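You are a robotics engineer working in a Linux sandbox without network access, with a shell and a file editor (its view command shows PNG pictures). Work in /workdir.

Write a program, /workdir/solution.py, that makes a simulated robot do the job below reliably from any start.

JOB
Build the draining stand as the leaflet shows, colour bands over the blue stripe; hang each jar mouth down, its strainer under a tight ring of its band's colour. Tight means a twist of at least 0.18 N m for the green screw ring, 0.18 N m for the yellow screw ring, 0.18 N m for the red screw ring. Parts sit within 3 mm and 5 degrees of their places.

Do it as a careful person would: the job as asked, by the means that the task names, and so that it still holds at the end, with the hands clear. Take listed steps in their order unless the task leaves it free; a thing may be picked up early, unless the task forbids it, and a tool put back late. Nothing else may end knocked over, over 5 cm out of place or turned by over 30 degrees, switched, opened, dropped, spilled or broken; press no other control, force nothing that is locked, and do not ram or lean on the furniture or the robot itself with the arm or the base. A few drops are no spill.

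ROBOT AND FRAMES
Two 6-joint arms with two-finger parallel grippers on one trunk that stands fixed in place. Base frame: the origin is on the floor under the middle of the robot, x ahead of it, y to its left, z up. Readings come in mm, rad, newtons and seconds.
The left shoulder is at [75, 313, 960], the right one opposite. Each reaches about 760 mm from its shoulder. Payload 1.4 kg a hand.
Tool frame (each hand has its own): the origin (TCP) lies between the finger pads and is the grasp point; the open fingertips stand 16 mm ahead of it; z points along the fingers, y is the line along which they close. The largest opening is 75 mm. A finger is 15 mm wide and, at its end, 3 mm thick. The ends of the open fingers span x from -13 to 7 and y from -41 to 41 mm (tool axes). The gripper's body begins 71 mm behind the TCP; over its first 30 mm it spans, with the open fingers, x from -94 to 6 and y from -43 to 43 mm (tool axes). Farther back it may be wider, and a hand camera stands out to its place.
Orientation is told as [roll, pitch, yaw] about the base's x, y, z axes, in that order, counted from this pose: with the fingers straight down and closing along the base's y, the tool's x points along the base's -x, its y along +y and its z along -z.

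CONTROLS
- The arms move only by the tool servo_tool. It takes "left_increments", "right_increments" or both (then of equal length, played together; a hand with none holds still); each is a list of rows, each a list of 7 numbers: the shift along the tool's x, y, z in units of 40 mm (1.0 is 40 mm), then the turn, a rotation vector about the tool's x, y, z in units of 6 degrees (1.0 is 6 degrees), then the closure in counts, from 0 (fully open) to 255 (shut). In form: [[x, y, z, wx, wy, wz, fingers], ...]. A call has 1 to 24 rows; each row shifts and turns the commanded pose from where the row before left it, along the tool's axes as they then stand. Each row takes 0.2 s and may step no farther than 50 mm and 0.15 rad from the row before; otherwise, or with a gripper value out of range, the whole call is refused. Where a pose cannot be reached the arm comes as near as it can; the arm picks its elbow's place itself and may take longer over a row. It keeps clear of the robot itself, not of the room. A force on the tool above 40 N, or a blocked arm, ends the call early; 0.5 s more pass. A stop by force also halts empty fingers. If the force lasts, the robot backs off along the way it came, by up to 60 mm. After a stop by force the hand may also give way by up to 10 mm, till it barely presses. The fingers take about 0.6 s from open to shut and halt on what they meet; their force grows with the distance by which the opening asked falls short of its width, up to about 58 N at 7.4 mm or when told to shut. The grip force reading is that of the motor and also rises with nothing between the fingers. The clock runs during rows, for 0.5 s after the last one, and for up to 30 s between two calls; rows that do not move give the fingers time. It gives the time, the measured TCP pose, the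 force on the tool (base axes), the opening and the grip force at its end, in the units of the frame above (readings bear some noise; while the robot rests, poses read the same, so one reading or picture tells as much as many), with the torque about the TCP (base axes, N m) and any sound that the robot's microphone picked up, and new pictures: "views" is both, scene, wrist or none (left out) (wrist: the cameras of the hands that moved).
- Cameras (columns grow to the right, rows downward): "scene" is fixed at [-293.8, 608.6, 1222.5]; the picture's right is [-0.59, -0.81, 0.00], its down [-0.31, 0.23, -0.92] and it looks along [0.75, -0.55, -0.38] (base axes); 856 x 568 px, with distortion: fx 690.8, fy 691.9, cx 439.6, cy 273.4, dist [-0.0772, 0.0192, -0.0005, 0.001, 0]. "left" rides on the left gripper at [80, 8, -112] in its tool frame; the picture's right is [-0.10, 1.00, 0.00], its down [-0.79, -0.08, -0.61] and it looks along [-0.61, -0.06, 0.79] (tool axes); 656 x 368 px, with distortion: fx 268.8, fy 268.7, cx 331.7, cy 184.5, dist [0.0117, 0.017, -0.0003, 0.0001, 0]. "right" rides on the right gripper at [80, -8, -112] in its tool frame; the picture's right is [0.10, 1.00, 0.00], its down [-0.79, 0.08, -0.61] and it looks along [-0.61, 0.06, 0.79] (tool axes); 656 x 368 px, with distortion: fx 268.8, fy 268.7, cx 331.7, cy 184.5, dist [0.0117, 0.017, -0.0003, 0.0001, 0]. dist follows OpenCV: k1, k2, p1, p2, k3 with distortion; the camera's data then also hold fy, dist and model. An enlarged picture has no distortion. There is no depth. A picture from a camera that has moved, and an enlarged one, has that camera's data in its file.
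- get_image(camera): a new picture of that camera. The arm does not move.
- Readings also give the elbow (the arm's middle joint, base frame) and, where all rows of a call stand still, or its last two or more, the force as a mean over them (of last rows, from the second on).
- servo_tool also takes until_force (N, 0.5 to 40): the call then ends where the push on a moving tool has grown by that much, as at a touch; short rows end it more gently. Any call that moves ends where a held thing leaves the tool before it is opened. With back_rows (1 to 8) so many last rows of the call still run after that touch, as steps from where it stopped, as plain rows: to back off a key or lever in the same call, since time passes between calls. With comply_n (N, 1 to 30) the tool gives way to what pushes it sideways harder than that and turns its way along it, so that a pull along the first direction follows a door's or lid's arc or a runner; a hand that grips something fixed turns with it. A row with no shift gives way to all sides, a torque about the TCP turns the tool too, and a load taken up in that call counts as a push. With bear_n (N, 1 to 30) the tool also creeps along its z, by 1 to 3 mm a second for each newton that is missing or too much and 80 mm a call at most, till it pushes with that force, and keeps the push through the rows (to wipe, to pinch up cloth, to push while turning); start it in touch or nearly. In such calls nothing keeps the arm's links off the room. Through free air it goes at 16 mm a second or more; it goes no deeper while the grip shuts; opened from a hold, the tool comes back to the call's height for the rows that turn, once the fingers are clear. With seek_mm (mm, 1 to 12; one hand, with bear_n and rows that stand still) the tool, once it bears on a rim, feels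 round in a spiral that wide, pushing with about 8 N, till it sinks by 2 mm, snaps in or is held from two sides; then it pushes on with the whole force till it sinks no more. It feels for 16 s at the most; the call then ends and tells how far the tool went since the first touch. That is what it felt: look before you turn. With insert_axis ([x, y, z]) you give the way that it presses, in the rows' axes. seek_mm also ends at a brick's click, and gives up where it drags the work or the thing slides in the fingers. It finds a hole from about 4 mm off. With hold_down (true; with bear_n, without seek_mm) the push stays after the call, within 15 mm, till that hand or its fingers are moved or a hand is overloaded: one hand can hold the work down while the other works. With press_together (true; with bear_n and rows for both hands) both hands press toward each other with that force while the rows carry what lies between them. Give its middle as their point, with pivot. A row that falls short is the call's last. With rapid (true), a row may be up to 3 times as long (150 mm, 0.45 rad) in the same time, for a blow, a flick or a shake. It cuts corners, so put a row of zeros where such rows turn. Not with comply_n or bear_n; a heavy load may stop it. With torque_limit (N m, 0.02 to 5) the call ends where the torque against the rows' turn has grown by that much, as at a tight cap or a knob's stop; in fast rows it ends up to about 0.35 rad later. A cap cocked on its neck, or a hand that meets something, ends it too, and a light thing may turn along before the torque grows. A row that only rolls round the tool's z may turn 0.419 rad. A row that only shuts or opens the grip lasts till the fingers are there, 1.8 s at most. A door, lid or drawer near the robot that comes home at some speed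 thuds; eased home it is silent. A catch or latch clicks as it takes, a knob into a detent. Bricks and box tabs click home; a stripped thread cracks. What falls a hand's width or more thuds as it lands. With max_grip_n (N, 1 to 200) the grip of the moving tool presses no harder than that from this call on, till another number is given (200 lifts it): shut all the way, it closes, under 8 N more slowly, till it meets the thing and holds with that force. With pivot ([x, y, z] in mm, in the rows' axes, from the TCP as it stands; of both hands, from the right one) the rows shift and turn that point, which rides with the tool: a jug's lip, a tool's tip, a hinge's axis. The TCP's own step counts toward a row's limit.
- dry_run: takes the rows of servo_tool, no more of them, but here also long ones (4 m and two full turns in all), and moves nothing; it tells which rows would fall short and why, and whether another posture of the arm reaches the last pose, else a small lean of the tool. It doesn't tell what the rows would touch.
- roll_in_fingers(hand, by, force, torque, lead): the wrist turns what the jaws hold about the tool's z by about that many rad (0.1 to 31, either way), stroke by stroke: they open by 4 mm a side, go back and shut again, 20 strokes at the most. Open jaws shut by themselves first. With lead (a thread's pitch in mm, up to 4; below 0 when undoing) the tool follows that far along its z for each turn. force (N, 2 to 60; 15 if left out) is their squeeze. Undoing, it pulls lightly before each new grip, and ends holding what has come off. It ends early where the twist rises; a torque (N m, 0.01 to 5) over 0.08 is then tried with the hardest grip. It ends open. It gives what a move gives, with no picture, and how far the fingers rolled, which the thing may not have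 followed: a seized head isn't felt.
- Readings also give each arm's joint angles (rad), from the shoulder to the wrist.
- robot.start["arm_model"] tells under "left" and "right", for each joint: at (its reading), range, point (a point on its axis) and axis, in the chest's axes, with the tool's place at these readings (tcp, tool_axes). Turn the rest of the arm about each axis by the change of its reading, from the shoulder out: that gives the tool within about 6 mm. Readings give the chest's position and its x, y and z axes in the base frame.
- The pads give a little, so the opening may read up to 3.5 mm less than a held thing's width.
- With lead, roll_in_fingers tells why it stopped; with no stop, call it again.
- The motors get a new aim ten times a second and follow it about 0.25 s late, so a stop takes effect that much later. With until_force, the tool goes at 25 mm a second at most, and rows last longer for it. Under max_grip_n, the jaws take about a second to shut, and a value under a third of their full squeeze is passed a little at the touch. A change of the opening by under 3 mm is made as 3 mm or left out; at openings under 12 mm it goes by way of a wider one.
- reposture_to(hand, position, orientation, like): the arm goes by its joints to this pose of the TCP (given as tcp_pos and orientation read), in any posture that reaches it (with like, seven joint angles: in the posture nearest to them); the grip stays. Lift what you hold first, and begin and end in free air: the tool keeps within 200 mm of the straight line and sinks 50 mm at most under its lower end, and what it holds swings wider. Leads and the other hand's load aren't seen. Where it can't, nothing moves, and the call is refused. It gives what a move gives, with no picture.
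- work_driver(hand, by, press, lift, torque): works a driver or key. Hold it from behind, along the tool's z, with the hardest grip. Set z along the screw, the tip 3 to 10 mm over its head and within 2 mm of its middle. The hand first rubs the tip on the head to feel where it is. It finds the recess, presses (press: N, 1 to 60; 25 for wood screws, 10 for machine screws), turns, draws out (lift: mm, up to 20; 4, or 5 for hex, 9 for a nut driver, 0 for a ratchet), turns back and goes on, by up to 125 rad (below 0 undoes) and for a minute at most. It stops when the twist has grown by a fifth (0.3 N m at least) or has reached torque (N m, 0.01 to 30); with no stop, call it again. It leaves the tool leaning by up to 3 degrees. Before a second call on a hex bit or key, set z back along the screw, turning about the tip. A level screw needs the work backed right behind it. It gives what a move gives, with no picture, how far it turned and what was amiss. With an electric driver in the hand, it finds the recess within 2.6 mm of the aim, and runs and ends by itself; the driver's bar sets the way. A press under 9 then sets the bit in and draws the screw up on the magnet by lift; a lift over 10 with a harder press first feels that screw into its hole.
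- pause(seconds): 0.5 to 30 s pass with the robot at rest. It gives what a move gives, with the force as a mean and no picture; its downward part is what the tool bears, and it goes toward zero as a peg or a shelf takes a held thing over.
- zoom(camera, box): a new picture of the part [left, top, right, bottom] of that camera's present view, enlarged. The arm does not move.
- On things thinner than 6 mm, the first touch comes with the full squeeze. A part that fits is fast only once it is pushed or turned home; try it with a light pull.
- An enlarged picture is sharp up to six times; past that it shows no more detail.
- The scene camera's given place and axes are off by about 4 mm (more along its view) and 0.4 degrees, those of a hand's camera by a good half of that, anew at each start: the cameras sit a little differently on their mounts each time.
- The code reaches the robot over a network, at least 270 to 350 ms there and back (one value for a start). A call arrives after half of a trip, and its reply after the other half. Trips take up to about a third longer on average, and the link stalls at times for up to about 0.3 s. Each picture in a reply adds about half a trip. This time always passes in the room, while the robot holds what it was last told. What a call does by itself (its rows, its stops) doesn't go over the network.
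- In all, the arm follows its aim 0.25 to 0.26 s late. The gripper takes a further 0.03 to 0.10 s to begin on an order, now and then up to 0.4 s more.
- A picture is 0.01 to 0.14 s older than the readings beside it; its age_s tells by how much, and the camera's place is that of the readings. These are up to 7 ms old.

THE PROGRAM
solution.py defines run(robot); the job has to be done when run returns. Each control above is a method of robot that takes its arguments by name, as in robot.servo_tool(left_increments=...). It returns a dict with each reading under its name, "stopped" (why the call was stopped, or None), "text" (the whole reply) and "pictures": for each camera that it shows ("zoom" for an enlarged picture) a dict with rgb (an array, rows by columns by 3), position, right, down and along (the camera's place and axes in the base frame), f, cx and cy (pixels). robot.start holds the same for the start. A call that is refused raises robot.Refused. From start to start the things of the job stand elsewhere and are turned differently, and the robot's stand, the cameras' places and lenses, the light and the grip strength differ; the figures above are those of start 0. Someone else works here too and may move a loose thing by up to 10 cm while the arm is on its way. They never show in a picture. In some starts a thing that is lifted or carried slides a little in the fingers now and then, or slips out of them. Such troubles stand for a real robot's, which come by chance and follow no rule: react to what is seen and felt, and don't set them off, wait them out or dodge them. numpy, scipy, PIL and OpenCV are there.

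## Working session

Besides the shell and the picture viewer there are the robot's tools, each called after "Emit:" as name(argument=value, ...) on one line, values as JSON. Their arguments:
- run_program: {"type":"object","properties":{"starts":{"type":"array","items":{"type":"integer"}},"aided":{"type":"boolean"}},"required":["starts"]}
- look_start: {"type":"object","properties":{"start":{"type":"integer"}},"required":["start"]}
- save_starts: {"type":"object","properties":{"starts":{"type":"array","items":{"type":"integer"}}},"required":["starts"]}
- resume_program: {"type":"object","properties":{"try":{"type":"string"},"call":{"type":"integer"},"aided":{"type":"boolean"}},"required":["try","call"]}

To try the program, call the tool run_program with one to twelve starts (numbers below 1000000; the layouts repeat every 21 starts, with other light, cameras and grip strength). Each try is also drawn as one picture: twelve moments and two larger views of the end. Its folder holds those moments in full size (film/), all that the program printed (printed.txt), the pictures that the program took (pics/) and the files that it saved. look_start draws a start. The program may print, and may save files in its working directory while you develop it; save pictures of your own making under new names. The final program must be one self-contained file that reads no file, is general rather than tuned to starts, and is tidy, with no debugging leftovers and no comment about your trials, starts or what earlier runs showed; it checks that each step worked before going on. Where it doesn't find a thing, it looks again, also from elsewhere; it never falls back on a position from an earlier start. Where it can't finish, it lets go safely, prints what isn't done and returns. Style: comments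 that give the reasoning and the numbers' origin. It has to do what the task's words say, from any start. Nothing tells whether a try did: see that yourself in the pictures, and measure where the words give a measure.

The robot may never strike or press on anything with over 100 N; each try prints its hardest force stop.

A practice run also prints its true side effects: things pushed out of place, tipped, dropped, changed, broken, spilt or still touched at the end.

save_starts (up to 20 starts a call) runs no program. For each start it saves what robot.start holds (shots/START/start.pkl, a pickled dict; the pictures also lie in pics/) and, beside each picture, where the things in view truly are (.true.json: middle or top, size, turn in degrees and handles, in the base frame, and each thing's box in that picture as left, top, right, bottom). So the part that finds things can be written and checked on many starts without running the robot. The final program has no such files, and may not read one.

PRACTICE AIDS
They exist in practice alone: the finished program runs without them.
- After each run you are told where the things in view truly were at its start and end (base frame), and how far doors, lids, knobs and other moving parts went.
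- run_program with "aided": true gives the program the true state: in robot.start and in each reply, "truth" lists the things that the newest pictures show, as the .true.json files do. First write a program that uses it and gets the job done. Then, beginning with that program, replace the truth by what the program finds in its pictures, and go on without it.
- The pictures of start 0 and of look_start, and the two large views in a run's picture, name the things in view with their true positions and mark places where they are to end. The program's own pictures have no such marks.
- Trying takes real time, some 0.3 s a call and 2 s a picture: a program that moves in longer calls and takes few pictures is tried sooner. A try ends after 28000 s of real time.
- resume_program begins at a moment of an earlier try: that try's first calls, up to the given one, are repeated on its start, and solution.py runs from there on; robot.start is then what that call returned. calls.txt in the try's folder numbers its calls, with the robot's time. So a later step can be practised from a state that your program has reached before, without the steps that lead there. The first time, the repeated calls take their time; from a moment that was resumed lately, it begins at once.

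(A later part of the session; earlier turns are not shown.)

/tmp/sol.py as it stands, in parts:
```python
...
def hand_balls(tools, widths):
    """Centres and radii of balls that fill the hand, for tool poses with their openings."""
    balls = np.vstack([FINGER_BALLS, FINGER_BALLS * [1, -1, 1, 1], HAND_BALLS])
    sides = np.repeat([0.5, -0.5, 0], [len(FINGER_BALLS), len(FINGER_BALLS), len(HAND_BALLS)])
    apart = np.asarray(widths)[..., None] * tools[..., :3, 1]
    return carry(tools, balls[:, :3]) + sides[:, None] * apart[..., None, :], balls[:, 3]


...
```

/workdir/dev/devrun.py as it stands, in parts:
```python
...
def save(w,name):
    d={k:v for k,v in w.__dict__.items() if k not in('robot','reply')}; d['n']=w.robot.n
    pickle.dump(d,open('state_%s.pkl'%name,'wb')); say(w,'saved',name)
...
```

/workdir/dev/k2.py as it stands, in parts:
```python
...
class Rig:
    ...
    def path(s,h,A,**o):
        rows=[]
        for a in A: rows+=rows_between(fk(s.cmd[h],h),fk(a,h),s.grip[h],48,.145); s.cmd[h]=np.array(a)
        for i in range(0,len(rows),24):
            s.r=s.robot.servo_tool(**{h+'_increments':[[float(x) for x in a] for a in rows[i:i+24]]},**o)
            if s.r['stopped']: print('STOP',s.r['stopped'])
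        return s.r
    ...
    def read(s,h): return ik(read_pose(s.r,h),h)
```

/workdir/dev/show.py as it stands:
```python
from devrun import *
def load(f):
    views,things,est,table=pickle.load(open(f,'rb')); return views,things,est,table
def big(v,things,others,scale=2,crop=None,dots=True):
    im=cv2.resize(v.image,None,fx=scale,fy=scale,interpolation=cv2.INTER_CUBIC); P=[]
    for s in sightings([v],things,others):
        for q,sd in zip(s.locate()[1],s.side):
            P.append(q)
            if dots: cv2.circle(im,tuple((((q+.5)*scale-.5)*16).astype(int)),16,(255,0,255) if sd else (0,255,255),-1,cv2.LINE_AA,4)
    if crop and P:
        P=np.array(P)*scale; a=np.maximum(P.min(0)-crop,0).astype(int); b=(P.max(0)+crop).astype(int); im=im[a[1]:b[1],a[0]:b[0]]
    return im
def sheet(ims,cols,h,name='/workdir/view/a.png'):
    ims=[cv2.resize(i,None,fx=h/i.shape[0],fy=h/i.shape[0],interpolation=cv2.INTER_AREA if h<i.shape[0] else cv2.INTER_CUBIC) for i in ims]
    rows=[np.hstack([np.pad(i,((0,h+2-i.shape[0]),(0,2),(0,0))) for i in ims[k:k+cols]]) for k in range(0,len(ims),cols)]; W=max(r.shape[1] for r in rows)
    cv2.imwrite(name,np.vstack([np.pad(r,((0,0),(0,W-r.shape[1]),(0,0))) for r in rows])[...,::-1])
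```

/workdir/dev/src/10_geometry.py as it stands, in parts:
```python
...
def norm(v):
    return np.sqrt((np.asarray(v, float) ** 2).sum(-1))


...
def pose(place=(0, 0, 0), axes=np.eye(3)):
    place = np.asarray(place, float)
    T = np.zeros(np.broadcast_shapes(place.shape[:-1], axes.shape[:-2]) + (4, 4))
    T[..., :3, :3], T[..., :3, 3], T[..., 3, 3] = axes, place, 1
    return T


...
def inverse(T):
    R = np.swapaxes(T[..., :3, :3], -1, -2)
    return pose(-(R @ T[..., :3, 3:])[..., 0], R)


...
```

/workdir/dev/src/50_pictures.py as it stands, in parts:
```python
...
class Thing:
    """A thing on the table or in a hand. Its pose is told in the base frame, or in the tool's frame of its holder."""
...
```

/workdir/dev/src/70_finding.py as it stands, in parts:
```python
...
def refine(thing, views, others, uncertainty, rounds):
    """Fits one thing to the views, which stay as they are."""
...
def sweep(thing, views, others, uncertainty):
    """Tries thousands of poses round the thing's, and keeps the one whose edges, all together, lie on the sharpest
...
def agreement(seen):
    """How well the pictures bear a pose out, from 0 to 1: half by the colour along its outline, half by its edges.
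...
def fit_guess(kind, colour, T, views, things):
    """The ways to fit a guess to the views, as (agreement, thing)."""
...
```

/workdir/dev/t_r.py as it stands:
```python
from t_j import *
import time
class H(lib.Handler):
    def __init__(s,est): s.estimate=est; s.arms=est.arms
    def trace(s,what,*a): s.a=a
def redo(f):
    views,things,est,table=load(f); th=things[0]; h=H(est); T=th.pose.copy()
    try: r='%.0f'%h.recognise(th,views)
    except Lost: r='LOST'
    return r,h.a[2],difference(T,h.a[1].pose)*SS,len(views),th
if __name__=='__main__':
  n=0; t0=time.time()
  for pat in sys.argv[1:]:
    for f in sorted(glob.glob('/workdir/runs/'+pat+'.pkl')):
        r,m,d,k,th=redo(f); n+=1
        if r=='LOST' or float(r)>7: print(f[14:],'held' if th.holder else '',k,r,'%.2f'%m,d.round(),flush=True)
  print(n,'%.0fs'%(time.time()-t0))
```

```bash
cd /workdir/dev; cat src/30_shapes.py | sed -n 1,238p
```

```text
# ----------------------------------------------------------------------------------------------------------------
# Shapes. One model of each part serves to find it, to tell what it hides and to keep clear of it. The outer sizes
# are the parts' own; the finer ones (chamfers, slots, necks) were measured in enlarged pictures.
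# ----------------------------------------------------------------------------------------------------------------

TABLE = 735.0  # height of the table top; the calibration puts the arms' feet where this holds
BOARD = 10.0  # thickness of the two blue boards
SOCKET_X, SOCKET_TOP, SOCKET_FLOOR, DISH_FLOOR = 124.0, 23.0, 4.5, 3.0
LEG_HALF, LEG_SHOULDER = 40.5, 26.5  # from the leg's middle to its ends, and to the shoulder that bears the bar
BAR_HALF = 4.0
BAR_HEIGHT = SOCKET_FLOOR + LEG_HALF + LEG_SHOULDER + BAR_HALF  # of its middle, in the finished stand
HOLES, BANDS = (-74.0, 0.0, 74.0), ("green", "yellow", "red")  # the holes' places along the bar; the bands' colours
JAR_HALF, JAR_RADIUS, JAR_SHOULDER, NECK_RADIUS = 51.0, 28.0, 33.0, 19.0
STRAINER_HALF, FLANGE = 6.5, 2.0
RING_HALF, RING_LIP = 8.0, 3.0
MESH_TOP = JAR_HALF + FLANGE  # heights over a jar's middle: of its strainer's top, and of its tight ring's middle
RING_HOME = MESH_TOP + RING_LIP - RING_HALF


class Convex:
    """A convex body, less the convex holes that are cut through it."""

    def __init__(self, corners, holes=()):
        self.corners = np.asarray(corners, float)
        planes = np.unique(ConvexHull(self.corners).equations.round(6), axis=0)
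        self.normals, self.offsets, self.holes = planes[:, :3].T, planes[:, 3], holes

    def distance(self, points):
        """Below zero inside; outside it is never more than the true distance."""
        d = (points @ self.normals + self.offsets).max(-1)
        for hole in self.holes:
            d = np.maximum(d, -hole.distance(points))
        return d

    def span(self, eye, rays):
        """Where the lines eye + t * rays enter and leave the body."""
        slope = rays @ self.normals
        t = -(eye @ self.normals + self.offsets) / np.where(np.abs(slope) < 1e-9, 1e-9, slope)
        return np.where(slope < -1e-9, t, -1e9).max(-1), np.where(slope >= -1e-9, t, 1e9).min(-1)

    def hides(self, eye, points, skin):
        """Whether more than skin mm of the body lie between the eye and each point."""
        length = norm(points - eye)
        rays = (points - eye) / length[:, None]
        enter, leave = self.span(eye, rays)
        enter, leave = np.maximum(enter, 0), np.minimum(leave, length)
        depth = leave - enter
        for hole in self.holes:
            a, b = hole.span(eye, rays)
            depth -= np.maximum(np.minimum(b, leave) - np.maximum(a, enter), 0)
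        return depth > skin


def box(a, b, z0, z1, x=0.0, y=0.0, holes=()):
    return Convex(list(itertools.product((x - a, x + a), (y - b, y + b), (z0, z1))), holes)


def drum(radius, z0, z1, x=0.0, holes=()):
    return Convex(np.vstack([circle(radius, z, 20, x)[:, :3] for z in (z0, z1)]), holes)


def line(a, b, step=5.0, margin=1.5):
    """Points along an edge, each followed by the edge's direction."""
    a, b = np.array(a, float), np.array(b, float)
    length = norm(b - a)
    count = max(1, round((length - 2 * margin) / step))
    along = margin + (np.arange(count) + 0.5) / count * (length - 2 * margin)
    return np.c_[a + along[:, None] * unit(b - a), np.tile(unit(b - a), (count, 1))]


def rectangle(a, b, z, x=0.0, y=0.0, **spacing):
    corners = [(x - a, y - b, z), (x + a, y - b, z), (x + a, y + b, z), (x - a, y + b, z)]
    return np.vstack([line(p, q, **spacing) for p, q in zip(corners, corners[1:] + corners[:1])])


def uprights(a, b, z0, z1, x=0.0, **spacing):
    return np.vstack([line((x + i * a, j * b, z0), (x + i * a, j * b, z1), **spacing) for i in (-1, 1) for j in (-1, 1)])


def circle(radius, z, count=32, x=0.0):
    a = np.arange(count) * 2 * np.pi / count
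    return np.c_[x + radius * np.cos(a), radius * np.sin(a), z + 0 * a, -np.sin(a), np.cos(a), 0 * a]


class Rest:
    """One way to lie: turned by so many quarter turns about x or y, with the origin at this height. level is the
    height at which its cross-section is easiest to see, and it looks the same again after a spin of period.
    risk is the cost of putting a part down that way."""

    def __init__(self, about, quarters, height, level, period, risk=np.inf):
        self.pose = shifted(turn(about, quarters * np.pi / 2), height * UP)
        self.level, self.period, self.risk = level, period * DEG, risk


class Shape:
    """bodies: its solid. edges: its sharp edges. sides: (radius, z0, z1) of its round walls, whose outline depends
    on where the eye is. rests: the ways in which it can lie on a level top, the usual one first. coloured, opaque:
    how many of the bodies, if not all, show its colour, and hide its own far edges."""

    def __init__(self, bodies, edges=(), sides=(), rests=(), coloured=None, opaque=None):
        self.bodies, self.sides, self.rests = bodies, sides, rests
        self.coloured, self.opaque = bodies[:coloured], bodies[:opaque]
        self.edges = np.vstack([np.zeros((0, 6)), *edges])
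        self.corners = np.vstack([body.corners for body in bodies])
        self.radius = norm(self.corners).max()
        self.round = bool(sides)

    def distance(self, points):
        return np.min([body.distance(points) for body in self.bodies], axis=0)

    def hides(self, eye, points, skin=0.8):
        return np.any([body.hides(eye, points, skin) for body in self.bodies], axis=0)

    def filling(self):
        """Points some 12 mm apart that stand for the solid when it is carried."""
        low, high = self.corners.min(0), self.corners.max(0)
        points = np.c_[tuple(grid(*[np.linspace(a, b, 2 + int((b - a) / 14)) for a, b in zip(low, high)]))]
        return np.vstack([self.corners[::2], points[np.abs(self.distance(points) + 1) < 3]])

    def outline(self, eye):
        edges = [self.edges]
        for radius, z0, z1 in self.sides:
            if norm(eye[:2]) > 1.1 * radius:
                for a in np.arctan2(eye[1], eye[0]) + np.array([-1, 1]) * np.arccos(radius / norm(eye[:2])):
                    x, y = radius * np.cos(a), radius * np.sin(a)
                    edges.append(line((x, y, z0), (x, y, z1), step=max(2.0, (z1 - z0) / 14), margin=0.5))
        return np.vstack(edges)


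ENDS = (-SOCKET_X, SOCKET_X)
LEAFLET = np.array([(x, y, z) for x in (-210, 210) for y, z in ((-96, 6), (51.5, 263.5), (-40, 6))])
# A jar is clear, with walls 2.5 mm thick. Its inner edges show best, and its colour only within them.
JAR_INSIDE, JAR_NECK = drum(25.8, -48.5, 30.5), drum(NECK_RADIUS, 30, JAR_HALF)
JAR_BODY = drum(JAR_RADIUS, -JAR_HALF, JAR_SHOULDER)
JAR_RIMS = [circle(r, z) for r, z in ((JAR_RADIUS, -JAR_HALF), (25.4, -48), (25.4, 30), (JAR_RADIUS, JAR_SHOULDER))]
JAR_WALLS = [(JAR_RADIUS, -JAR_HALF, JAR_SHOULDER), (25.4, -48, 30)]
RING_RIMS = [(14.8, RING_HALF), (22.2, RING_HALF), (23.2, -RING_HALF)]
STANDING, LYING = Rest(0, 0, JAR_HALF, 45, 0, 0), Rest(0, 1, JAR_RADIUS, JAR_RADIUS, 360, 1)
SHAPES = {
    "trunk": Shape(  # the robot's own platform, mast and shoulders, with the 12 mm that it keeps from them by itself
        [box(242, 452, 700, 877, -65), drum(102, 0, 2000, -122)]
        + [Convex(drum(70, 860, 1002).corners + foot * [1, 1, 0]) for foot in FOOT.values()]),
    "board": Shape(
        [box(135, 150, BOARD - 1.5, BOARD), box(135, 150, 0, BOARD)], [rectangle(135, 150, BOARD, step=10, margin=5)],
        rests=[Rest(0, 0, 0, 9.5, 180)], coloured=1),
    "leaflet": Shape(  # an A3 card that leans back by 30 degrees on a prop
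        [Convex(LEAFLET), Convex([(x, y, z) for x in (-208, 208) for y, z in ((-80, 0), (96, 0), (56, 255))])],
        [line(*LEAFLET[list(ends)], step=12) for ends in ((0, 3), (0, 1), (3, 4), (1, 4))],
        rests=[Rest(2, -1.5, 0, 6.5, 90)], coloured=1),  # it faces the robot
    "holder": Shape([box(11, 30.5, -LEG_HALF, 12 - LEG_HALF)]),  # these two are told in the frame of the part on them
    "trestles": Shape([box(4, 37, -20, -BAR_HALF, x) for x in (-106, 106)]),
    "unknown": Shape([box(500, 900, 0, 80, 630)]),  # where things may stand that haven't been seen
    "cloth": Shape([box(105, 52, 0, 55)], rests=[Rest(0, 0, 0, 15, 180)]),
    "dish": Shape(
        [box(141, 54, 0, 13.7, holes=[box(136.7, 49.7, DISH_FLOOR, 99)])]
        + [box(10.3, 30.3, 0, SOCKET_TOP, x, holes=[box(6.4, 26.4, DISH_FLOOR, 99, x)]) for x in ENDS],
        [rectangle(a, b, z, step=7, margin=10) for a, b, z in ((141, 54, 13.7), (136.7, 49.7, 13.7), (141, 54, 0))]
        + [rectangle(a, b, SOCKET_TOP, x, step=3, margin=2) for x in ENDS for a, b in ((10.3, 30.3), (6.4, 26.4))],
        rests=[Rest(0, 0, 0, 2.5, 180)]),
    "leg": Shape(
        [box(5, 25, -LEG_HALF, LEG_SHOULDER), box(5, 14, LEG_SHOULDER, 37.5), box(3.5, 12, 37.5, LEG_HALF)],
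        [uprights(5, 25, -LEG_HALF, LEG_SHOULDER, step=4), uprights(5, 14, LEG_SHOULDER, 37.5, step=3, margin=1),
         rectangle(3.5, 12, LEG_HALF, step=3), rectangle(5, 25, -LEG_HALF, step=3)]
        + [rectangle(5, 5.5, LEG_SHOULDER, y=y, step=3) for y in (-19.5, 19.5)],
        rests=[Rest(0, 0, LEG_HALF, 45, 180, 1.5), Rest(1, 1, 5, 9, 360, 0), Rest(0, 1, 25, 30, 360)]),
    "bar": Shape(
        [box(138, 37, -BAR_HALF, BAR_HALF, holes=[drum(24.6, -99, 99, x) for x in HOLES]
             + [box(5.7, 14.8, -99, 99, x) for x in ENDS])],
        [rectangle(138, 37, z, step=7) for z in (-BAR_HALF, BAR_HALF)]
        + [circle(24.5, BAR_HALF, 28, x) for x in HOLES]
        + [rectangle(5.7, 14.8, BAR_HALF, x, step=3) for x in ENDS],
        rests=[Rest(0, 0, 20, 23, 180), Rest(0, 0, BAR_HALF, 7, 180, 0)]),  # it comes on trestles, 16 mm high
    "ring": Shape(
        [drum(23, -RING_HALF, 5.5, holes=[drum(19.5, -9, 5)]), drum(21.8, 5, RING_HALF, holes=[drum(14.7, 4, 9)])],
        [circle(r, z) for r, z in RING_RIMS + [(19.7, -RING_HALF)]],
        [(23.2, -RING_HALF, 5)], [Rest(0, 0, RING_HALF, 14, 0, 0), Rest(0, 2, RING_HALF, 2, 0), Rest(0, 1, 23, 38, 360)]),
    "strainer": Shape(
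        [drum(19, STRAINER_HALF - FLANGE, STRAINER_HALF), drum(15.9, -5.2, STRAINER_HALF - FLANGE),
         drum(14.5, -STRAINER_HALF, 0)],
        [circle(19.3, STRAINER_HALF), circle(19.3, STRAINER_HALF - FLANGE), circle(14, STRAINER_HALF),
         circle(14.7, -STRAINER_HALF)], [(15.9, -5, 4)],
        [Rest(0, 0, STRAINER_HALF, 12, 0, 0), Rest(0, 2, STRAINER_HALF, 1.5, 0)],
        coloured=1),  # the plug mirrors whatever it stands on
    "jar": Shape(
        [JAR_INSIDE, JAR_NECK, JAR_BODY],
        JAR_RIMS + [circle(NECK_RADIUS, JAR_HALF), circle(17.1, JAR_HALF), circle(17, 30, 20)],
        JAR_WALLS + [(NECK_RADIUS, JAR_SHOULDER + 2, JAR_HALF)],
        [STANDING, LYING, Rest(0, 2, JAR_HALF, 57, 0)], coloured=2, opaque=0),
    "capped jar": Shape(
        [drum(23, RING_HOME - 8, RING_HOME + 5.5), drum(21.8, RING_HOME + 5, RING_HOME + 8), JAR_INSIDE, JAR_NECK, JAR_BODY],
        JAR_RIMS + [circle(r, RING_HOME + z) for r, z in RING_RIMS],
        JAR_WALLS + [(23.2, RING_HOME - 8, RING_HOME + 5)],
        [STANDING, LYING, Rest(0, 2, RING_HOME + RING_HALF, 57, 0)], coloured=4, opaque=2),
}

# The hand, in the tool's frame. A finger is a plate with a straight front edge (x = 7) and a back edge that flares
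# toward the root; it thickens from 3 mm at the tip. Each row holds z, the back edge's x and the thickness.
FINGER = np.array([(17, -2, 3), (10, -8, 3.2), (2, -14, 3.6), (-8, -23, 6), (-18, -33, 9), (-30, -47, 13),
                   (-39, -68, 16), (-46, -97, 19), (-60, -97, 20)])
WIDEST = 75.0


def finger_balls():
    balls = []
    for z, back, thick in FINGER[:-1]:
        r = thick / 2
        for x in np.linspace(back + r, 7 - r, 2 + int((7 - back - 2 * r) / max(2.2 * r, 6))):
            balls.append((x, r, z - r * (z > 16), r + 0.3))
    return np.array(balls)


FINGER_BALLS = finger_balls()
HAND_BALLS = np.array(
    [(x, y, -68, 15) for x in (-82, -57, -32, -7) for y in (-32, 0, 32)]  # the plate that the fingers run on
    + [(-88, 0, -92, 17), (-44, 0, -98, 33), (-44, 0, -132, 33), (-44, 0, -166, 36)]  # the motors behind it
    + [(x, 0, -120, 8) for x in (-5, 12, 29, 46, 63)] + [(89, -5, -120, 18), (89, 5, -120, 18)])  # stick and camera
LINK_BALLS = (np.array([(0, 0, z, 45) for z in (-5, 60, 130, 200, 264)]),
              np.array([(-60, 0, z, 38) for z in (50, 105, 160, 215)]),
              np.array([(0, 0, 0, 40), (-35, 0, 25, 38), (-55, 0, 64, 36), (-82, 0, 64, 36)]))


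def hand_balls(tools, widths):
    """Centres and radii of balls that fill the hand, for tool poses with their openings."""
    balls = np.vstack([FINGER_BALLS, FINGER_BALLS * [1, -1, 1, 1], HAND_BALLS])
    sides = np.repeat([0.5, -0.5, 0], [len(FINGER_BALLS), len(FINGER_BALLS), len(HAND_BALLS)])
    apart = np.asarray(widths)[..., None] * tools[..., :3, 1]
    return carry(tools, balls[:, :3]) + sides[:, None] * apart[..., None, :], balls[:, 3]


def hand_shape(width, spare):
    """What of the hand its own camera can see, grown by spare mm."""
    bodies = [box(55 + spare, 62 + spare, -110, -50 + spare, -45)]
    for side, rows in itertools.product((-1, 1), (FINGER[:6], FINGER[5:])):
        bodies.append(Convex([(x, side * (width / 2 + y), z + spare * (z > 16)) for z, back, thick in rows
                              for x in (back - spare, 7 + spare) for y in (-spare / 3, thick + spare)]))
    return Shape(bodies)
```

```bash
cd /workdir/dev; sed -n 1,150p src/80_planning.py; cat t_j.py
```

```text
# ----------------------------------------------------------------------------------------------------------------
# Planning: ways to hold a part, postures that reach it and paths that keep clear of everything.
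# ----------------------------------------------------------------------------------------------------------------

TRUNK, UNKNOWN = Thing("trunk", np.eye(4)), Thing("unknown", pose(TABLE * UP))
RISE = 65.0  # the hand comes down from this high, which brings the finger tips over a standing jar
FAR = 45.0  # gaps wider than this aren't worked out
ROOM = 28.0  # kept on the way: the arm cuts corners by up to 15 mm and hangs up to 10 mm low
BRINK = 60.0  # nothing is put down or worked on nearer than this to the table's edge
GUARD = 20.0  # the robot holds an arm back that comes this near to an arm
PARKED = {"left": np.array([55, -25, 125, 65, 0, 0]) * DEG, "right": np.array([-55, -25, 125, 65, 0, 0]) * DEG}


class Grips:
    """Ways to hold a part: the tool's pose in the part's frame, the width between the pads, the opening on the way
    in, and a cost for those that hold it less well or are awkward. They may use up slack degrees of the joints'
    margins, and half as many mm of the gaps."""

    def __init__(self, kind, poses, widths, openings, costs, slack=0.0):
        self.kind, self.poses, self.widths, self.openings, self.costs = kind, poses, widths, openings, costs
        self.slack = slack

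    def __getitem__(self, which):
        return Grips(self.kind, self.poses[which], self.widths[which], self.openings[which], self.costs[which], self.slack)

    def __len__(self):
        return len(self.costs)

    def cost(self):
        return self.costs.min(initial=np.inf)

    def best(self):
        return self[self.costs.argmin()]


def pinches(kind, *places):
    """Each place is (point, the axis along which the fingers close, width, how far toward the tips the point lies,
    the fingers' room a side on the way in, cost). The hand may come from any side about the closing axis."""
    rows = []
    for point, axis, width, depth, room, cost in places:
        for flip, tilt in itertools.product((0,) if SHAPES[kind].round else (0, np.pi), np.arange(0, 360, 6) * DEG):
            closing = turn(2, flip + np.pi / 2 * (axis == 0))
            # The narrow end of a finger is centred on x = 2.
            T = pose(point, DOWN) @ closing @ turn(1, tilt) @ pose((-2, 0, -depth))
            rows.append((T, width, min(width + 2 * room, WIDEST), cost))
    grips = Grips(kind, *map(np.array, zip(*rows)))
    centres, radii = hand_balls(grips.poses, grips.openings)
    return grips[(SHAPES[kind].distance(centres) - radii).min(-1) > 2.5]


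BODY_PINCHES = [((0, 0, z), 1, 2 * JAR_RADIUS, 2, 9.5, 0) for z in (15, -8, -30)]
GRIPS = {
    "leg": pinches("leg", ((0, 0, 16), 0, 10, 4, 10, 0), ((0, 0, -22), 0, 10, 6, 10, 0.3),
                   ((0, 0, 12), 1, 50, 13.5, 8, 0.8), ((0, 0, 12), 1, 50, 15.5, 8, 1.2)),
    # The bar is too wide for the hand, so it is taken by a web between two holes, or by the rail beside one.
    "bar": pinches("bar", *[((x, 0, 0), 0, 27, depth, 13, cost) for x in (-37, 37) for depth, cost in ((9, 0), (15, 1))],
                   *[((0, y, 0), 1, 13.5, depth, 13, cost) for y in (-30.5, 30.5) for depth, cost in ((9, 0.3), (15, 1))]),
    "ring": pinches("ring", ((0, 0, 0), 1, 46, 12, 8, 0), ((0, 0, 2), 1, 46, 12, 8, 0.2)),
    # Only the very tips hold a strainer's flange, so that they stay above the jar's rim until the plug is in.
    "strainer": pinches("strainer", ((0, 0, 5.5), 1, 38, 13, 8, 0), ((0, 0, -2), 1, 32, 12, 9, 1)),
    "jar": pinches("jar", *BODY_PINCHES, ((0, 0, 44), 1, 2 * NECK_RADIUS, 10, 8, 0.4)),
    "capped jar": pinches("capped jar", *BODY_PINCHES, ((0, 0, RING_HOME), 1, 46, 12, 8, 0.3)),
}


def grip_in_use(arm):
    """The grip that the arm has now, as a set of one. It is always a little off the one that was planned, which is
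    no reason to give the plan up."""
    opening = min(arm.held_width + 12, WIDEST)
    return Grips(arm.held.kind, inverse(arm.held.pose)[None], *np.array([[arm.held_width], [opening], [0.0]]), slack=4)


def twins(kind, T, step=10):
    """The poses in which a part looks just as it does at T."""
    spins = np.arange(0, 360, step if SHAPES[kind].round else 180 if kind == "leg" else 360)
    return T @ turn(2, spins * DEG)


def ball_gaps(a, b):
    """The least gap between two sets of balls."""
    (centres_a, radii_a), (centres_b, radii_b) = a, b
    squares = ((centres_a ** 2).sum(-1)[..., :, None] + (centres_b ** 2).sum(-1)[..., None, :]
               - 2 * centres_a @ np.swapaxes(centres_b, -1, -2))
    return (np.sqrt(np.abs(squares)) - radii_a[:, None] - radii_b).min((-1, -2))


def gaps(arm, angles, widths, things, loaded=False):
    """For each posture, the gaps to the table, to the arm's own upper part, to the trunk and to each thing."""
    centres, radii = arm.balls(angles, widths, loaded)
    upper, hand = len(LINK_BALLS[0]), sum(map(len, LINK_BALLS))
    radii = radii + 3 * (radii > 12)  # the bulky parts are known less well than the fingers
    found = [(centres[..., 2] - radii).min(-1) - TABLE,
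             ball_gaps((centres[:, :upper], radii[:upper]), (centres[:, hand::3], radii[hand::3])) - GUARD - arm.shyness]
    centres, radii = centres[:, upper - 1:], np.broadcast_to(radii[upper - 1:], centres[:, upper - 1:, 0].shape)
    for thing in [TRUNK] + [thing for thing in things if thing.holder is not arm]:
        points, bulk = local(thing.place(), centres), radii + arm.shyness * (thing is TRUNK)
        corners = thing.shape.corners
        near = np.maximum(points - corners.max(0), corners.min(0) - points).max(-1) < bulk + FAR
        gap = np.full(near.shape, FAR)
        gap[near] = thing.shape.distance(points[near]) - bulk[near]
        found.append(gap.min(-1))
    return np.minimum(np.stack(found, -1), FAR)


def usable(arm, grips, T, things, rise=RISE):
    """Those of the grips with which the arm can come straight down to a part at T from rise mm above, and go back up.
    Each is turned to its handiest twin, and what is awkward about it is added to its cost."""
    spins, things = twins(grips.kind, np.eye(4)), things + [Thing(grips.kind, T)]
    tools = T @ spins[:, None] @ grips.poses
    at = np.nonzero(tools[..., 2, 2] < 0.35)
    centres, radii = hand_balls(tools[at], grips.openings[at[1]])
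    least_gap, least_room = 0.8 - grips.slack / 2, -grips.slack * DEG
    keep = ((centres[..., 2] - radii).min(-1) - TABLE > least_gap) & (leeway(arm.angles_for(tools[at])) > least_room)
    at = at[0][keep], at[1][keep]
    cost = 0.4 * (1 + tools[at][:, 2, 2])
    for height in (0, rise, rise / 2, rise / 5):
        angles = arm.angles_for(shifted(tools[at], height * UP))
        room = leeway(angles)
        gap = np.vstack([gaps(arm, np.nan_to_num(angles[i:i + 200]), grips.openings[at[1][i:i + 200]], things)
                         for i in range(0, max(len(angles), 1), 200)])
        cost += 0.3 * ramp(room, 15 * DEG, 0) + 0.5 * np.exp(-np.maximum(gap, 0) / 4).sum(-1)
        keep = (room > least_room) & (gap.min(-1) > least_gap + 7 * (height == rise))
        at, cost = (at[0][keep], at[1][keep]), cost[keep]
    costs = np.full(tools.shape[:2], np.inf)
    costs[at] = cost
    poses, costs = spins[costs.argmin(0)] @ grips.poses, grips.costs + costs.min(0)
    return Grips(grips.kind, poses, grips.widths, grips.openings, costs, grips.slack)[np.isfinite(costs)]


def free_spots(table, things, taker, giver, radius):
    """Places on the table or a board where one arm can put a part of this radius down for the other, best first. At
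    340 mm from its foot an arm stands upright over a part with the most room in all its joints. Well inside the
    table's edge, a part that tips over or slips out stays on the table."""
    spots = np.c_[tuple(grid(np.arange(200, 620, 15), np.arange(-600, 601, 15), (0,)))]
    spots[:, 2] = ground(things, spots)
    inside = -table.distance(spots)
    room = inside - BRINK
    for thing in [TRUNK] + things:
        if thing.holder is None:
            corners = carry(thing.pose, thing.shape.corners)
            away = Convex([(x, y, z) for x, y, _ in corners for z in (-1e4, 1e4)]).distance(spots)
            # The hand's bulk begins 45 mm up, so low things may be nearer than tall ones, or the dish that gets tall.
            low = corners[:, 2].max() < TABLE + 45 and thing.kind != "dish"
            if thing.kind == "board":
                room = np.minimum(room, np.abs(away) - min(radius, 50) - 5)
            else:
                room = np.minimum(room, away + 55 * low - 65 - 0.7 * radius)
    out = {arm: norm((spots - FOOT[arm.hand])[:, :2]) for arm in (taker, giver)}
from show import *
import glob,json,re,os
def truths(n):
    seen={}
    for f in glob.glob(f'/workdir/shots/{n%21}/pics/*.true.json'):
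        d=json.load(open(f)); d=d if isinstance(d,list) else d.get('things',d.get('truth'))
        for t in d:
            if 'jar' in t['name'] and t.get('tilt'): seen[tuple(t['centre'])]=t
    return list(seen.values())
def cases():
    for run in sorted(glob.glob('/workdir/runs/02[3-9]_start*')):
        n=int(run.split('start')[1])
        for t in truths(n):
            k=0
            for f in sorted(glob.glob(run+'/[rs]*jar.pkl'),key=lambda f:f[-11:]):
                try: views,things,est,table=load(f)
                except Exception as e: continue
                if os.path.basename(f)[0]=='r':
                    th=things[0]
                    if th.holder or norm(th.pose[:3,3]-t['centre'])>30 or abs(th.pose[2,2])>.99: continue
                    yield f,views,th,est,t; k+=1
                    if k==2: break
if __name__=='__main__':
  for f,views,th,est,t in cases():
    others=[x for x in est.things if x is not th]
    print(f[14:],len(views),'tilt',t['tilt'],'err',(th.pose[:3,3]-t['centre']).round(),flush=True)
    o=[]
    for d in (-14,0,14):
        for m,x in fit_guess('jar','jade',th.pose@pose(d*UP),views,others):
            o.append((m,norm(x.pose[:3,3]-t['centre']),np.sign(x.pose[:3,2]@th.pose[:3,2]),d))
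    print('    ',' '.join('%.2f/%.0f%s(%d)'%(m,e,'+-'[int(s<0)],d) for m,e,s,d in sorted(o,reverse=True)[:9]),flush=True)
```

```bash
cd /workdir/runs/029_start24; awk '$1>=931 && $1<=958' trace.txt | cut -c1-190; cd /workdir/dev; python - <<'E'
from PIL import Image
import glob
R='/workdir/runs/029_start24/'
fs=['m0930l','m0930r','r0948jarl','r0948jarr','r0957jarl','r0957jarr']
W=Image.new('RGB',(1312,368*3))
for i,f in enumerate(fs):
    try: im=Image.open(R+f+'.jpg')
    except Exception as e: print(e); continue
    im.thumbnail((656,368)); W.paste(im,((i%2)*656,(i//2)*368))
W.save('/workdir/view/a.png')
E
```

```text
931 1551s servo_tool r rows 2 sum [ 6.9  0.4  7.7 -1.7  0.4 -0.9] grip 255 -> p [348.1, -69.1, 849.4] w 36.4 f [-0.7, -0.7, -0.9] t [-0.04, 0.04, 0.0] 
932 1552s servo_tool r rows 2 sum [-0.5 -0.7 -0.2 -0.  -0.  -0.1] grip 255 -> p [348.3, -68.9, 849.6] w 36.4 f [-1.1, -0.2, -0.4] t [0.03, 0.01, 0.02] 
933 1554s servo_tool r rows 2 sum [-0.3 -0.2 -0.2 -0.  -0.  -0.1] grip 255 -> p [348.3, -68.9, 849.6] w 36.4 f [-0.3, -0.9, 0.4] t [0.03, 0.0, -0.04] 
934 1555s servo_tool r rows 2 sum [-0.2 -0.1 -0.1 -0.  -0.  -0. ] grip 255 -> p [349.1, -69.1, 849.2] w 36.4 f [-0.9, -0.3, 0.6] t [0.03, -0.04, -0.03] 
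935 1556s servo_tool r rows 2 sum [-0.2  0.6  0.1 -0.  -0.1  0.2] grip 255 -> p [348.9, -68.9, 849.2] w 36.4 f [-0.2, -0.6, 0.9] t [0.01, 0.02, -0.03] 
936 1557s servo_tool r rows 1 sum [ 2.9 -0.2  2.7 -0.1  0.1  0.2] grip 255 -> p [349.8, -68.8, 848.7] w 36.4 f [-0.7, -1.3, 3.9] t [-0.1, 0.06, -0.04] 
937 1558s servo_tool r rows 1 sum [ 2.9  0.3  2.8 -0.2  0.2  0. ] grip 255 -> p [350.1, -66.3, 848.9] w 36.4 f [-3.5, -2.5, 3.5] t [-0.01, 0.02, -0.02] 
938 1560s servo_tool r rows 2 sum [ 3.8  0.8  1.6 -0.1  0.4  0.3] grip 255 -> p [349.6, -65.9, 845.5] w 36.4 f [0.1, -0.2, 2.4] t [0.01, 0.07, -0.03] 
939 1561s servo_tool r rows 2 sum [3.9 0.6 1.4 0.1 0.6 0.1] grip 255 -> p [349.4, -65.3, 845.4] w 36.4 f [0.2, -0.8, 5.1] t [0.03, 0.1, 0.02] 
940 1562s servo_tool r rows 2 sum [4.1 0.7 1.1 0.1 0.6 0.1] grip 255 -> p [349.4, -64.8, 844.8] w 36.4 f [1.5, -2.2, 6.8] t [-0.03, 0.2, 0.0] 
941 1567s servo_tool r rows 18 sum [-4.3  4.1 -5.  -0.1 -0.8  1.4] grip 255 -> p [347.4, -66.3, 845.3] w 36.4 f [-1.3, -0.5, 2.9] t [0.0, 0.08, 0.0] 
942 1571s servo_tool r rows 18 sum [-3.3  2.2 -3.7  0.5 -0.4  0.9] grip 255 -> p [345.0, -68.8, 845.4] w 36.4 f [-0.8, 0.1, 1.8] t [0.03, 0.01, 0.02] 
943 1572s servo_tool r rows 2 sum [-13.2  -3.7  -3.6   0.5  -2.7  -1.5] grip 255 -> p [344.7, -68.4, 845.9] w 36.4 f [-0.4, -0.1, 0.0] t [-0.03, -0.02, 0.0] 
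944 1574s servo_tool r rows 1 sum [-7.9  0.1 -6.1 -0.   0.   0. ] grip 255 -> p [341.1, -70.9, 852.3] w 36.4 f [-0.4, 0.0, -1.7] t [0.03, -0.01, -0.03] 
945 1575s servo_tool r rows 4 sum [-33.1   0.8 -25.7  -0.    0.    0. ] grip 255 -> p [341.6, -71.2, 894.2] w 36.4 f [-0.1, 0.5, -2.4] t [0.04, -0.02, 0.01] 
950 1581s servo_tool l rows 1 sum [-1.9 -0.9 -1.8 -0.  -0.1 -0. ] grip 0 -> p [328.4, 46.5, 932.2] w 75.0 f [-0.6, 0.4, 0.1] t [-0.01, -0.01, 0.02] 
951 1582s servo_tool r rows 1 sum [ 3.   3.3  1.5 -0.4 -0.   0.5] grip 255 -> p [340.1, -72.1, 892.9] w 36.4 f [1.5, -0.6, -0.8] t [0.01, 0.01, -0.01] 
952 1585s servo_tool l rows 9 sum [-27.1 -45.9  33.6 -14.6  -2.1 -39. ] grip 0 -> p [378.7, 26.3, 900.8] w 75.0 f [-3.5, 0.6, 0.9] t [-0.03, -0.04, 0.01] 
955 1591s servo_tool r rows 9 sum [ 65.1   9.2 -32.2  12.   22.    6.3] grip 255 -> p [341.9, -144.1, 872.8] w 36.4 f [0.0, -0.7, 1.5] t [0.04, 0.02, 0.04] 
958 1600s servo_tool l rows 17 sum [ 63.5  83.4  38.3   2.1 -42.7  93.6] grip 0 -> p [261.4, 1.8, 884.3] w 75.0 f [3.1, -2.5, 1.0] t [0.0, 0.05, 0.05] 
```

View /workdir/view/a.png

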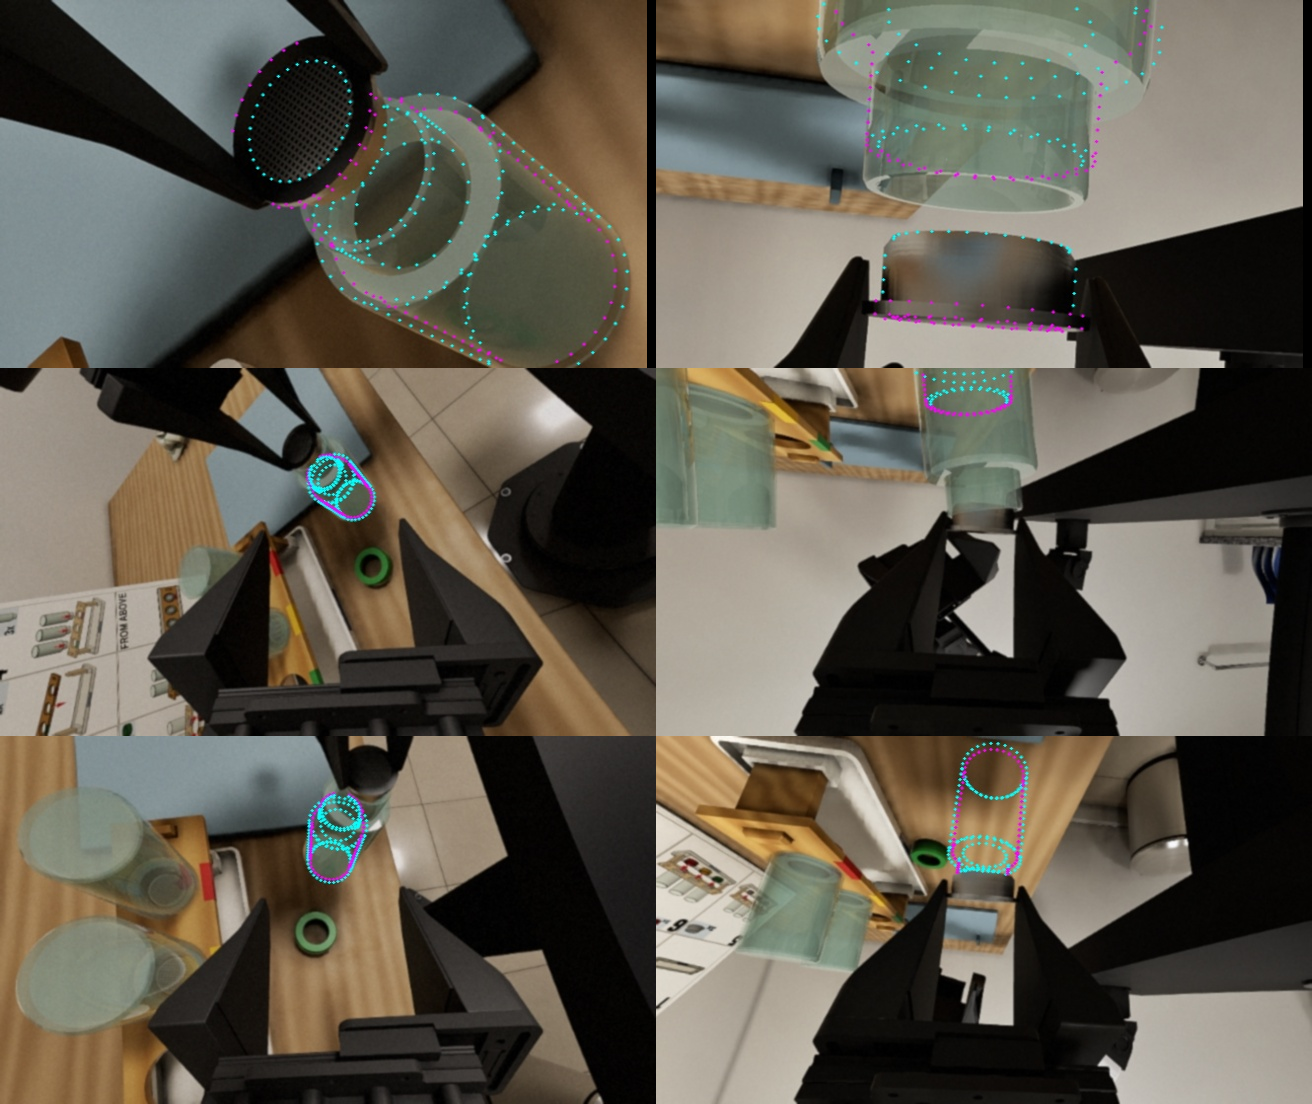

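```bash
cd /workdir/dev; cat > t_sh.py <<'E'
from t_j import *
out=[]
for run in sorted(glob.glob('/workdir/runs/02[6-9]_start*')):
    L=open(run+'/say.txt').read().split('\n'); last=None
    for i,l in enumerate(L):
        m=re.match(r'\[(\d+) \d+s\] (\w+) ?(.*)',l)
        if not m: continue
        if m[2]=='measure': last=m[1]
        if m[2]=='short':
            f=f'{run}/m{int(last):04d}.pkl'
            if not os.path.exists(f) or 'stra' not in L[i-2] or 'jar' not in L[i-2] or 'ring' in L[i-2]: continue
            views,things,est,table=load(f); th=things[0]
            if th.kind!='strainer': continue
            arm=th.holder
            c,r=hand_balls(inverse(th.pose),36.4)
            k=np.abs(c[:,:2]).max(1)<40
            c2=c[:2*len(FINGER_BALLS)]; r2=r[:2*len(FINGER_BALLS)]
            near=norm(c2[:,:2])-r2<20.5
            over=4.5-(c2[near,2]-r2[near]).min()
            out.append((over,float(m[3]),run[14:],int(last),np.degrees(np.arccos(-inverse(th.pose)[2,2])),L[i+1][-75:]))
for o in sorted(out,key=lambda o:-o[1])[:28]: print('%.1f %.1f %s %d %.0f %s'%o)
a=np.array([o[:2] for o in out]); print(len(a),np.percentile(a[:,0],[5,50,95]),np.percentile((a[:,1]-a[:,0])[a[:,1]<9],[1,10,50,90,99]))
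E
timeout 550 python t_sh.py
```

```text
3.4 21.9 027_start8 564 6 .3 c6)  wob [-0.3  0.1  0.3 -0.1  0.1 -0. ] [ 0.2 -0.2  0.2  0.1 -0.   0. ]
3.3 21.8 027_start8 601 6 .0 c4)  wob [-0.1  0.3  0.2 -0.1 -0.   0. ] [ 0.  -0.2  0.1  0.1 -0.  -0. ]
3.1 21.8 027_start8 654 6 [665 1151s] XX put Stuck("the strainer doesn't go in")
3.1 21.5 027_start8 618 6 .4 c1)  wob [-0.1  0.2  0.3 -0.1  0.1 -0. ] [ 0.  -0.2  0.1  0.  -0.1 -0. ]
3.6 21.4 027_start8 1868 7 .5 c1)  wob [-0.1 -0.2 -0.3  0.1 -0.  -0. ] [ 0.1  0.1 -0.   0.  -0.   0. ]
5.1 21.3 027_start8 800 9 .6 c1)  wob [-0.3  0.2  0.1  0.   0.1 -0. ] [ 0.1 -0.   0.2 -0.   0.   0. ]
3.3 21.3 027_start8 582 6 .3 c1)  wob [-0.2  0.3  0.5 -0.1  0.1 -0. ] [ 0.1 -0.2  0.2  0.  -0.1 -0. ]
5.0 21.3 027_start8 761 8 .5 c3)  wob [-0.1  0.1  0.3  0.   0.1 -0. ] [ 0.2  0.   0.1  0.1 -0.1  0. ]
3.0 21.2 027_start8 636 6 .0 c1)  wob [-0.2 -0.2  0.3 -0.1 -0.  -0. ] [ 0.2  0.1 -0.   0.1 -0.   0. ]
5.0 21.2 027_start8 740 8 .5 c5)  wob [-0.3 -0.3  0.   0.   0.   0. ] [ 0.1  0.1 -0.1  0.1 -0.1  0. ]
3.7 21.2 027_start8 1887 7 .1 c1)  wob [-0.2 -0.3 -0.2  0.  -0.   0. ] [ 0.1  0.2  0.1 -0.   0.   0. ]
5.1 21.1 027_start8 781 8 .0 c2)  wob [-0.1 -0.1  0.2  0.   0.1 -0. ] [ 0.   0.   0.2  0.1 -0.   0. ]
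5.0 21.0 027_start8 819 9 [830 1358s] XX put Stuck("the strainer doesn't go in")
4.5 21.0 027_start8 975 6 [986 1581s] XX put Stuck("the strainer doesn't go in")
4.6 21.0 027_start8 957 6 .9 c2)  wob [ 0.1 -0.2 -0.2 -0.2 -0.1  0. ] [-0.1  0.3 -0.  -0.   0.1 -0. ]
3.6 21.0 027_start8 1849 6 .4 c1)  wob [-0.4 -0.2 -0.3  0.1 -0.  -0. ] [ 0.3  0.   0.2 -0.  -0.   0. ]
4.8 20.9 027_start8 1752 6 .6 c2)  wob [ 0.2 -0.  -0.2  0.  -0.   0. ] [-0.2  0.2 -0.2 -0.1 -0.  -0. ]
4.2 20.9 027_start8 1137 3 [1148 1792s] XX put Stuck("the strainer doesn't go in")
5.9 20.8 027_start8 1204 6 6 c12)  wob [-0.6 -0.5 -0.4  0.   0.   0. ] [ 0.5  0.4 -0.   0.2  0.   0.1]
4.3 20.8 027_start8 939 6 3 c15)  wob [-0.   0.3  0.3  0.   0.  -0. ] [ 0.1 -0.2  0.6  0.1  0.   0. ]
4.9 20.8 027_start8 1714 6 .3 c2)  wob [-0.1 -0.2 -0.1 -0.1  0.  -0. ] [-0.   0.2 -0.3 -0.  -0.   0. ]
4.8 20.7 027_start8 1678 6 .4 c3)  wob [ 0.  -0.5 -0.4  0.  -0.  -0. ] [ 0.   0.4 -0.1  0.   0.1  0. ]
5.2 20.7 027_start8 722 6 .5 c6)  wob [-0.2 -0.  -0.   0.1  0.  -0. ] [ 0.3  0.1  0.1  0.1 -0.1  0. ]
3.9 20.7 027_start8 1586 6 .9 c1)  wob [-0.2 -0.2 -0.2 -0.1 -0.  -0. ] [ 0.1  0.2 -0.1  0.  -0.   0. ]
3.9 20.6 027_start8 1549 6 .9 c4)  wob [-0.1 -0.4 -0.3 -0.  -0.1  0. ] [ 0.2  0.3 -0.1  0.1  0.1  0. ]
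4.9 20.6 027_start8 1696 6 .6 c3)  wob [-0.1 -0.4 -0.4  0.   0.  -0. ] [-0.   0.3 -0.  -0.   0.   0. ]
4.3 20.5 027_start8 1513 6 .6 c1)  wob [-0.3 -0.5 -0.6 -0.1 -0.  -0. ] [ 0.3  0.4 -0.3  0.1 -0.   0. ]
4.7 20.5 027_start8 1772 6 [1783 2618s] XX put Stuck("the strainer doesn't go in")
204 [2.39 4.   6.63] [-2.9  -1.63 -0.52  0.57  3.37]
```

```bash
cd /workdir/dev; sed -i 's/^for o in sorted(out,key=lambda o:-o\[1\])\[:28\]/for o in sorted([o for o in out if o[2]!="027_start8"],key=lambda o:-o[1])[:30]/' t_sh.py; timeout 550 python t_sh.py
```

```text
9.1 19.9 029_start24 882 54 7 1512s] recognise strainer held merit 0.81 [ 0.5 -0.2 -0.5  0.   0.4 -0.4]
9.0 18.5 029_start24 858 54 3 1484s] recognise strainer held merit 0.82 [ 0.1 -0.6  0.1 -0.3  0.4 -0.6]
9.1 16.4 029_start24 907 54 2 1540s] recognise strainer held merit 0.82 [ 0.5 -0.2 -0.5 -0.   0.3  0.1]
9.0 13.3 029_start24 930 54 8 1577s] recognise strainer held merit 0.81 [ 0.4 -0.1 -0.2 -0.1  0.6 -0. ]
4.9 12.7 027_start34 510 30 .6 c3)  wob [ 0.1 -0.2 -1.1 -0.1 -0.   0. ] [-0.   0.3 -0.4  0.2  0.  -0. ]
4.8 11.9 027_start34 600 30 [608 1070s] XX put Stuck("the strainer doesn't go in")
4.1 11.6 027_start34 563 30 .8 c5)  wob [-0.1  0.6  0.9 -0.   0.  -0. ] [ 0.  -0.3  0.2 -0.1 -0.1  0. ]
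4.5 11.6 027_start34 580 30 .1 c2)  wob [ 0.1  0.3  0.4 -0.  -0.   0. ] [-0.1 -0.2  0.1 -0.1  0.1 -0. ]
4.0 10.6 027_start34 544 31 .4 c5)  wob [ 0.1  0.1  0.3 -0.  -0.  -0. ] [-0.   0.2 -0.2  0.1 -0.  -0. ]
4.3 10.4 027_start34 525 30 .0 c4)  wob [ 0.   0.1 -0.1 -0.  -0.   0. ] [-0.   0.2 -0.1  0.1  0.   0. ]
9.0 7.9 029_start24 824 54 2 1441s] recognise strainer held merit 0.83 [ 0.4 -0.  -0.2  0.1 -0.1  0.1]
2.9 6.8 027_start34 672 0 ise strainer [ 391. -193.  847.] merit 0.59 [-0.3  1.7  6.6  3.4  4.3  0.4]
6.0 6.3 026_start6 530 23 ise strainer [ 423. -152.  843.] merit 0.75 [ 0.6  1.   0.4  0.1 -0.1  0.3]
5.3 6.3 028_start58 509 65 ise strainer [ 380. -224.  842.] merit 0.68 [-0.3  2.5  0.5  0.1  0.3  0.8]
2.7 5.9 027_start34 813 6 ise strainer [ 396. -194.  848.] merit 0.80 [-2.8  2.4  5.7  2.8  0.9  0.4]
5.6 5.9 027_start30 240 18 ise strainer [ 426. -212.  842.] merit 0.83 [ 0.7  1.8  0.1 -0.2 -0.2  0.3]
4.6 5.9 027_start39 214 1 ise strainer [ 427. -336.  843.] merit 0.87 [-0.3 -0.6  0.2 -0.   0.1 -0.6]
5.1 5.9 029_start29 554 2 ognise strainer [380. -61. 833.] merit 0.89 [ 0.2 -0.9  0.9  1.2  0.4  0.1]
6.8 5.9 026_start10 840 48 ise strainer [ 397. -225.  842.] merit 0.89 [-0.2  2.2  0.1 -0.3 -0.3 -0.1]
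6.8 5.8 026_start3 887 54 ognise strainer [333. -61. 833.] merit 0.60 [ 5.9 -0.2  0.8 -0.7 -0.2 -0.1]
5.3 5.7 027_start39 758 0 ognise strainer [337. -60. 832.] merit 0.77 [-0.2 -0.5 -0.1 -0.1  0.3  0.1]
2.2 5.7 027_start34 889 6 ise strainer [ 396. -194.  848.] merit 0.74 [-3.5  0.   6.   2.2  1.4 -0.2]
6.0 5.6 028_start47 780 36 ise strainer [ 380. -181.  843.] merit 0.72 [-1.6  1.  -0.3  0.  -0.5  0.3]
5.8 5.3 027_start34 226 1 ise strainer [ 412. -238.  843.] merit 0.80 [ 1.  -0.5  0.1  0.4 -0.2 -0.1]
5.6 5.3 028_start48 580 24 ise strainer [ 424. -151.  843.] merit 0.74 [ 1.2  0.   0.1 -0.5  0.4  0.1]
4.9 5.3 028_start47 468 24 ise strainer [ 379. -212.  843.] merit 0.70 [ 0.5  0.8  0.2  0.3 -0.8  0.3]
6.7 5.2 028_start44 429 48 ise strainer [ 351. -223.  843.] merit 0.81 [-1.  -0.  -0.1 -0.2 -0.2  0.1]
7.5 5.2 028_start48 855 65 ise strainer [ 426. -149.  843.] merit 0.74 [ 0.9  0.4  0.2 -0.5 -1.5 -0.7]
5.8 5.1 026_start16 532 48 ise strainer [ 379. -225.  843.] merit 0.78 [ 0.6  0.6  0.9  0.   0.2 -0.3]
7.0 5.1 026_start2 453 48 ognise strainer [351. -88. 843.] merit 0.61 [ 0.9  0.4  0.2  0.2 -0.1  0.2]
204 [2.39 4.   6.63] [-2.9  -1.63 -0.52  0.57  3.37]
```

```bash
cd /workdir/dev; cat > /tmp/t1.py <<'E'
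import sys; sys.path.insert(0,'/workdir/dev')
from t_r import *
for n in ('r0842jar','r0851jar','r0873jar','r0922jar'):
    views,things,est,table=load(f'/workdir/runs/029_start24/{n}.pkl'); th=things[0]; others=[x for x in est.things if x is not th]
    print(n,th.pose[:3,3].round(1),np.degrees(np.arccos(th.pose[2,2])).round(1))
    T=pose([*th.pose[:2,3],786.])
    for share in (.3,.6,1,2):
        t=Thing('jar',T,'jade'); sweep(t,views,others,share*SHOVED); m=agreement(refine(t,views,others,SHOVED/2,[(1.5,False)]*2)); print('  sweep',share,'%.2f'%m,t.pose[:3,3].round(1))
    for m,t in fit_guess('jar','jade',T,views,others): print('  guess %.2f'%m,t.pose[:3,3].round(1),np.degrees(np.arccos(t.pose[2,2])).round(1))
E
python /tmp/t1.py
```

```text
r0842jar [336.  -60.6 786. ] 0.0
  sweep 0.3 0.15 [337.5 -59.1 786. ]
  sweep 0.6 0.36 [344.8 -60.3 786. ]
  sweep 1 0.39 [347.9 -60.4 785.7]
  sweep 2 0.36 [348.5 -61.2 785.4]
  guess 0.41 [344.9 -59.5 786. ] 0.0
  guess 0.55 [350.2 -66.3 777.6] 3.8
r0851jar [350.1 -66.  777.9] 3.7
  sweep 0.3 0.30 [350.7 -65.3 786. ]
  sweep 0.6 0.46 [347.8 -59.7 785.9]
  sweep 1 0.48 [347.8 -59.7 785.8]
  sweep 2 0.47 [347.9 -59.4 785.4]
  guess 0.44 [347.9 -60.9 786. ] 0.0
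  guess 0.52 [349.2 -66.5 778. ] 3.3
r0873jar [351.  -65.2 777.7] 2.1
  sweep 0.3 0.46 [348.2 -59.6 786. ]
  sweep 0.6 0.50 [347.9 -58.9 785.9]
  sweep 1 0.51 [347.9 -58.7 785.7]
  sweep 2 0.50 [347.7 -58.6 786. ]
  guess 0.39 [348.2 -63.2 786. ] 0.0
  guess 0.52 [351.9 -68.8 778.6] 7.7
r0922jar [350.1 -62.7 779.5] 0.2
  sweep 0.3 0.52 [348.1 -58.4 786.1]
  sweep 0.6 0.51 [348.1 -58.3 785.9]
  sweep 1 0.51 [348.  -58.3 785.9]
  sweep 2 0.51 [348.1 -58.4 785.8]
  guess 0.55 [348.  -58.2 786. ] 0.0
  guess 0.52 [351.8 -67.9 778.3] 6.2
```

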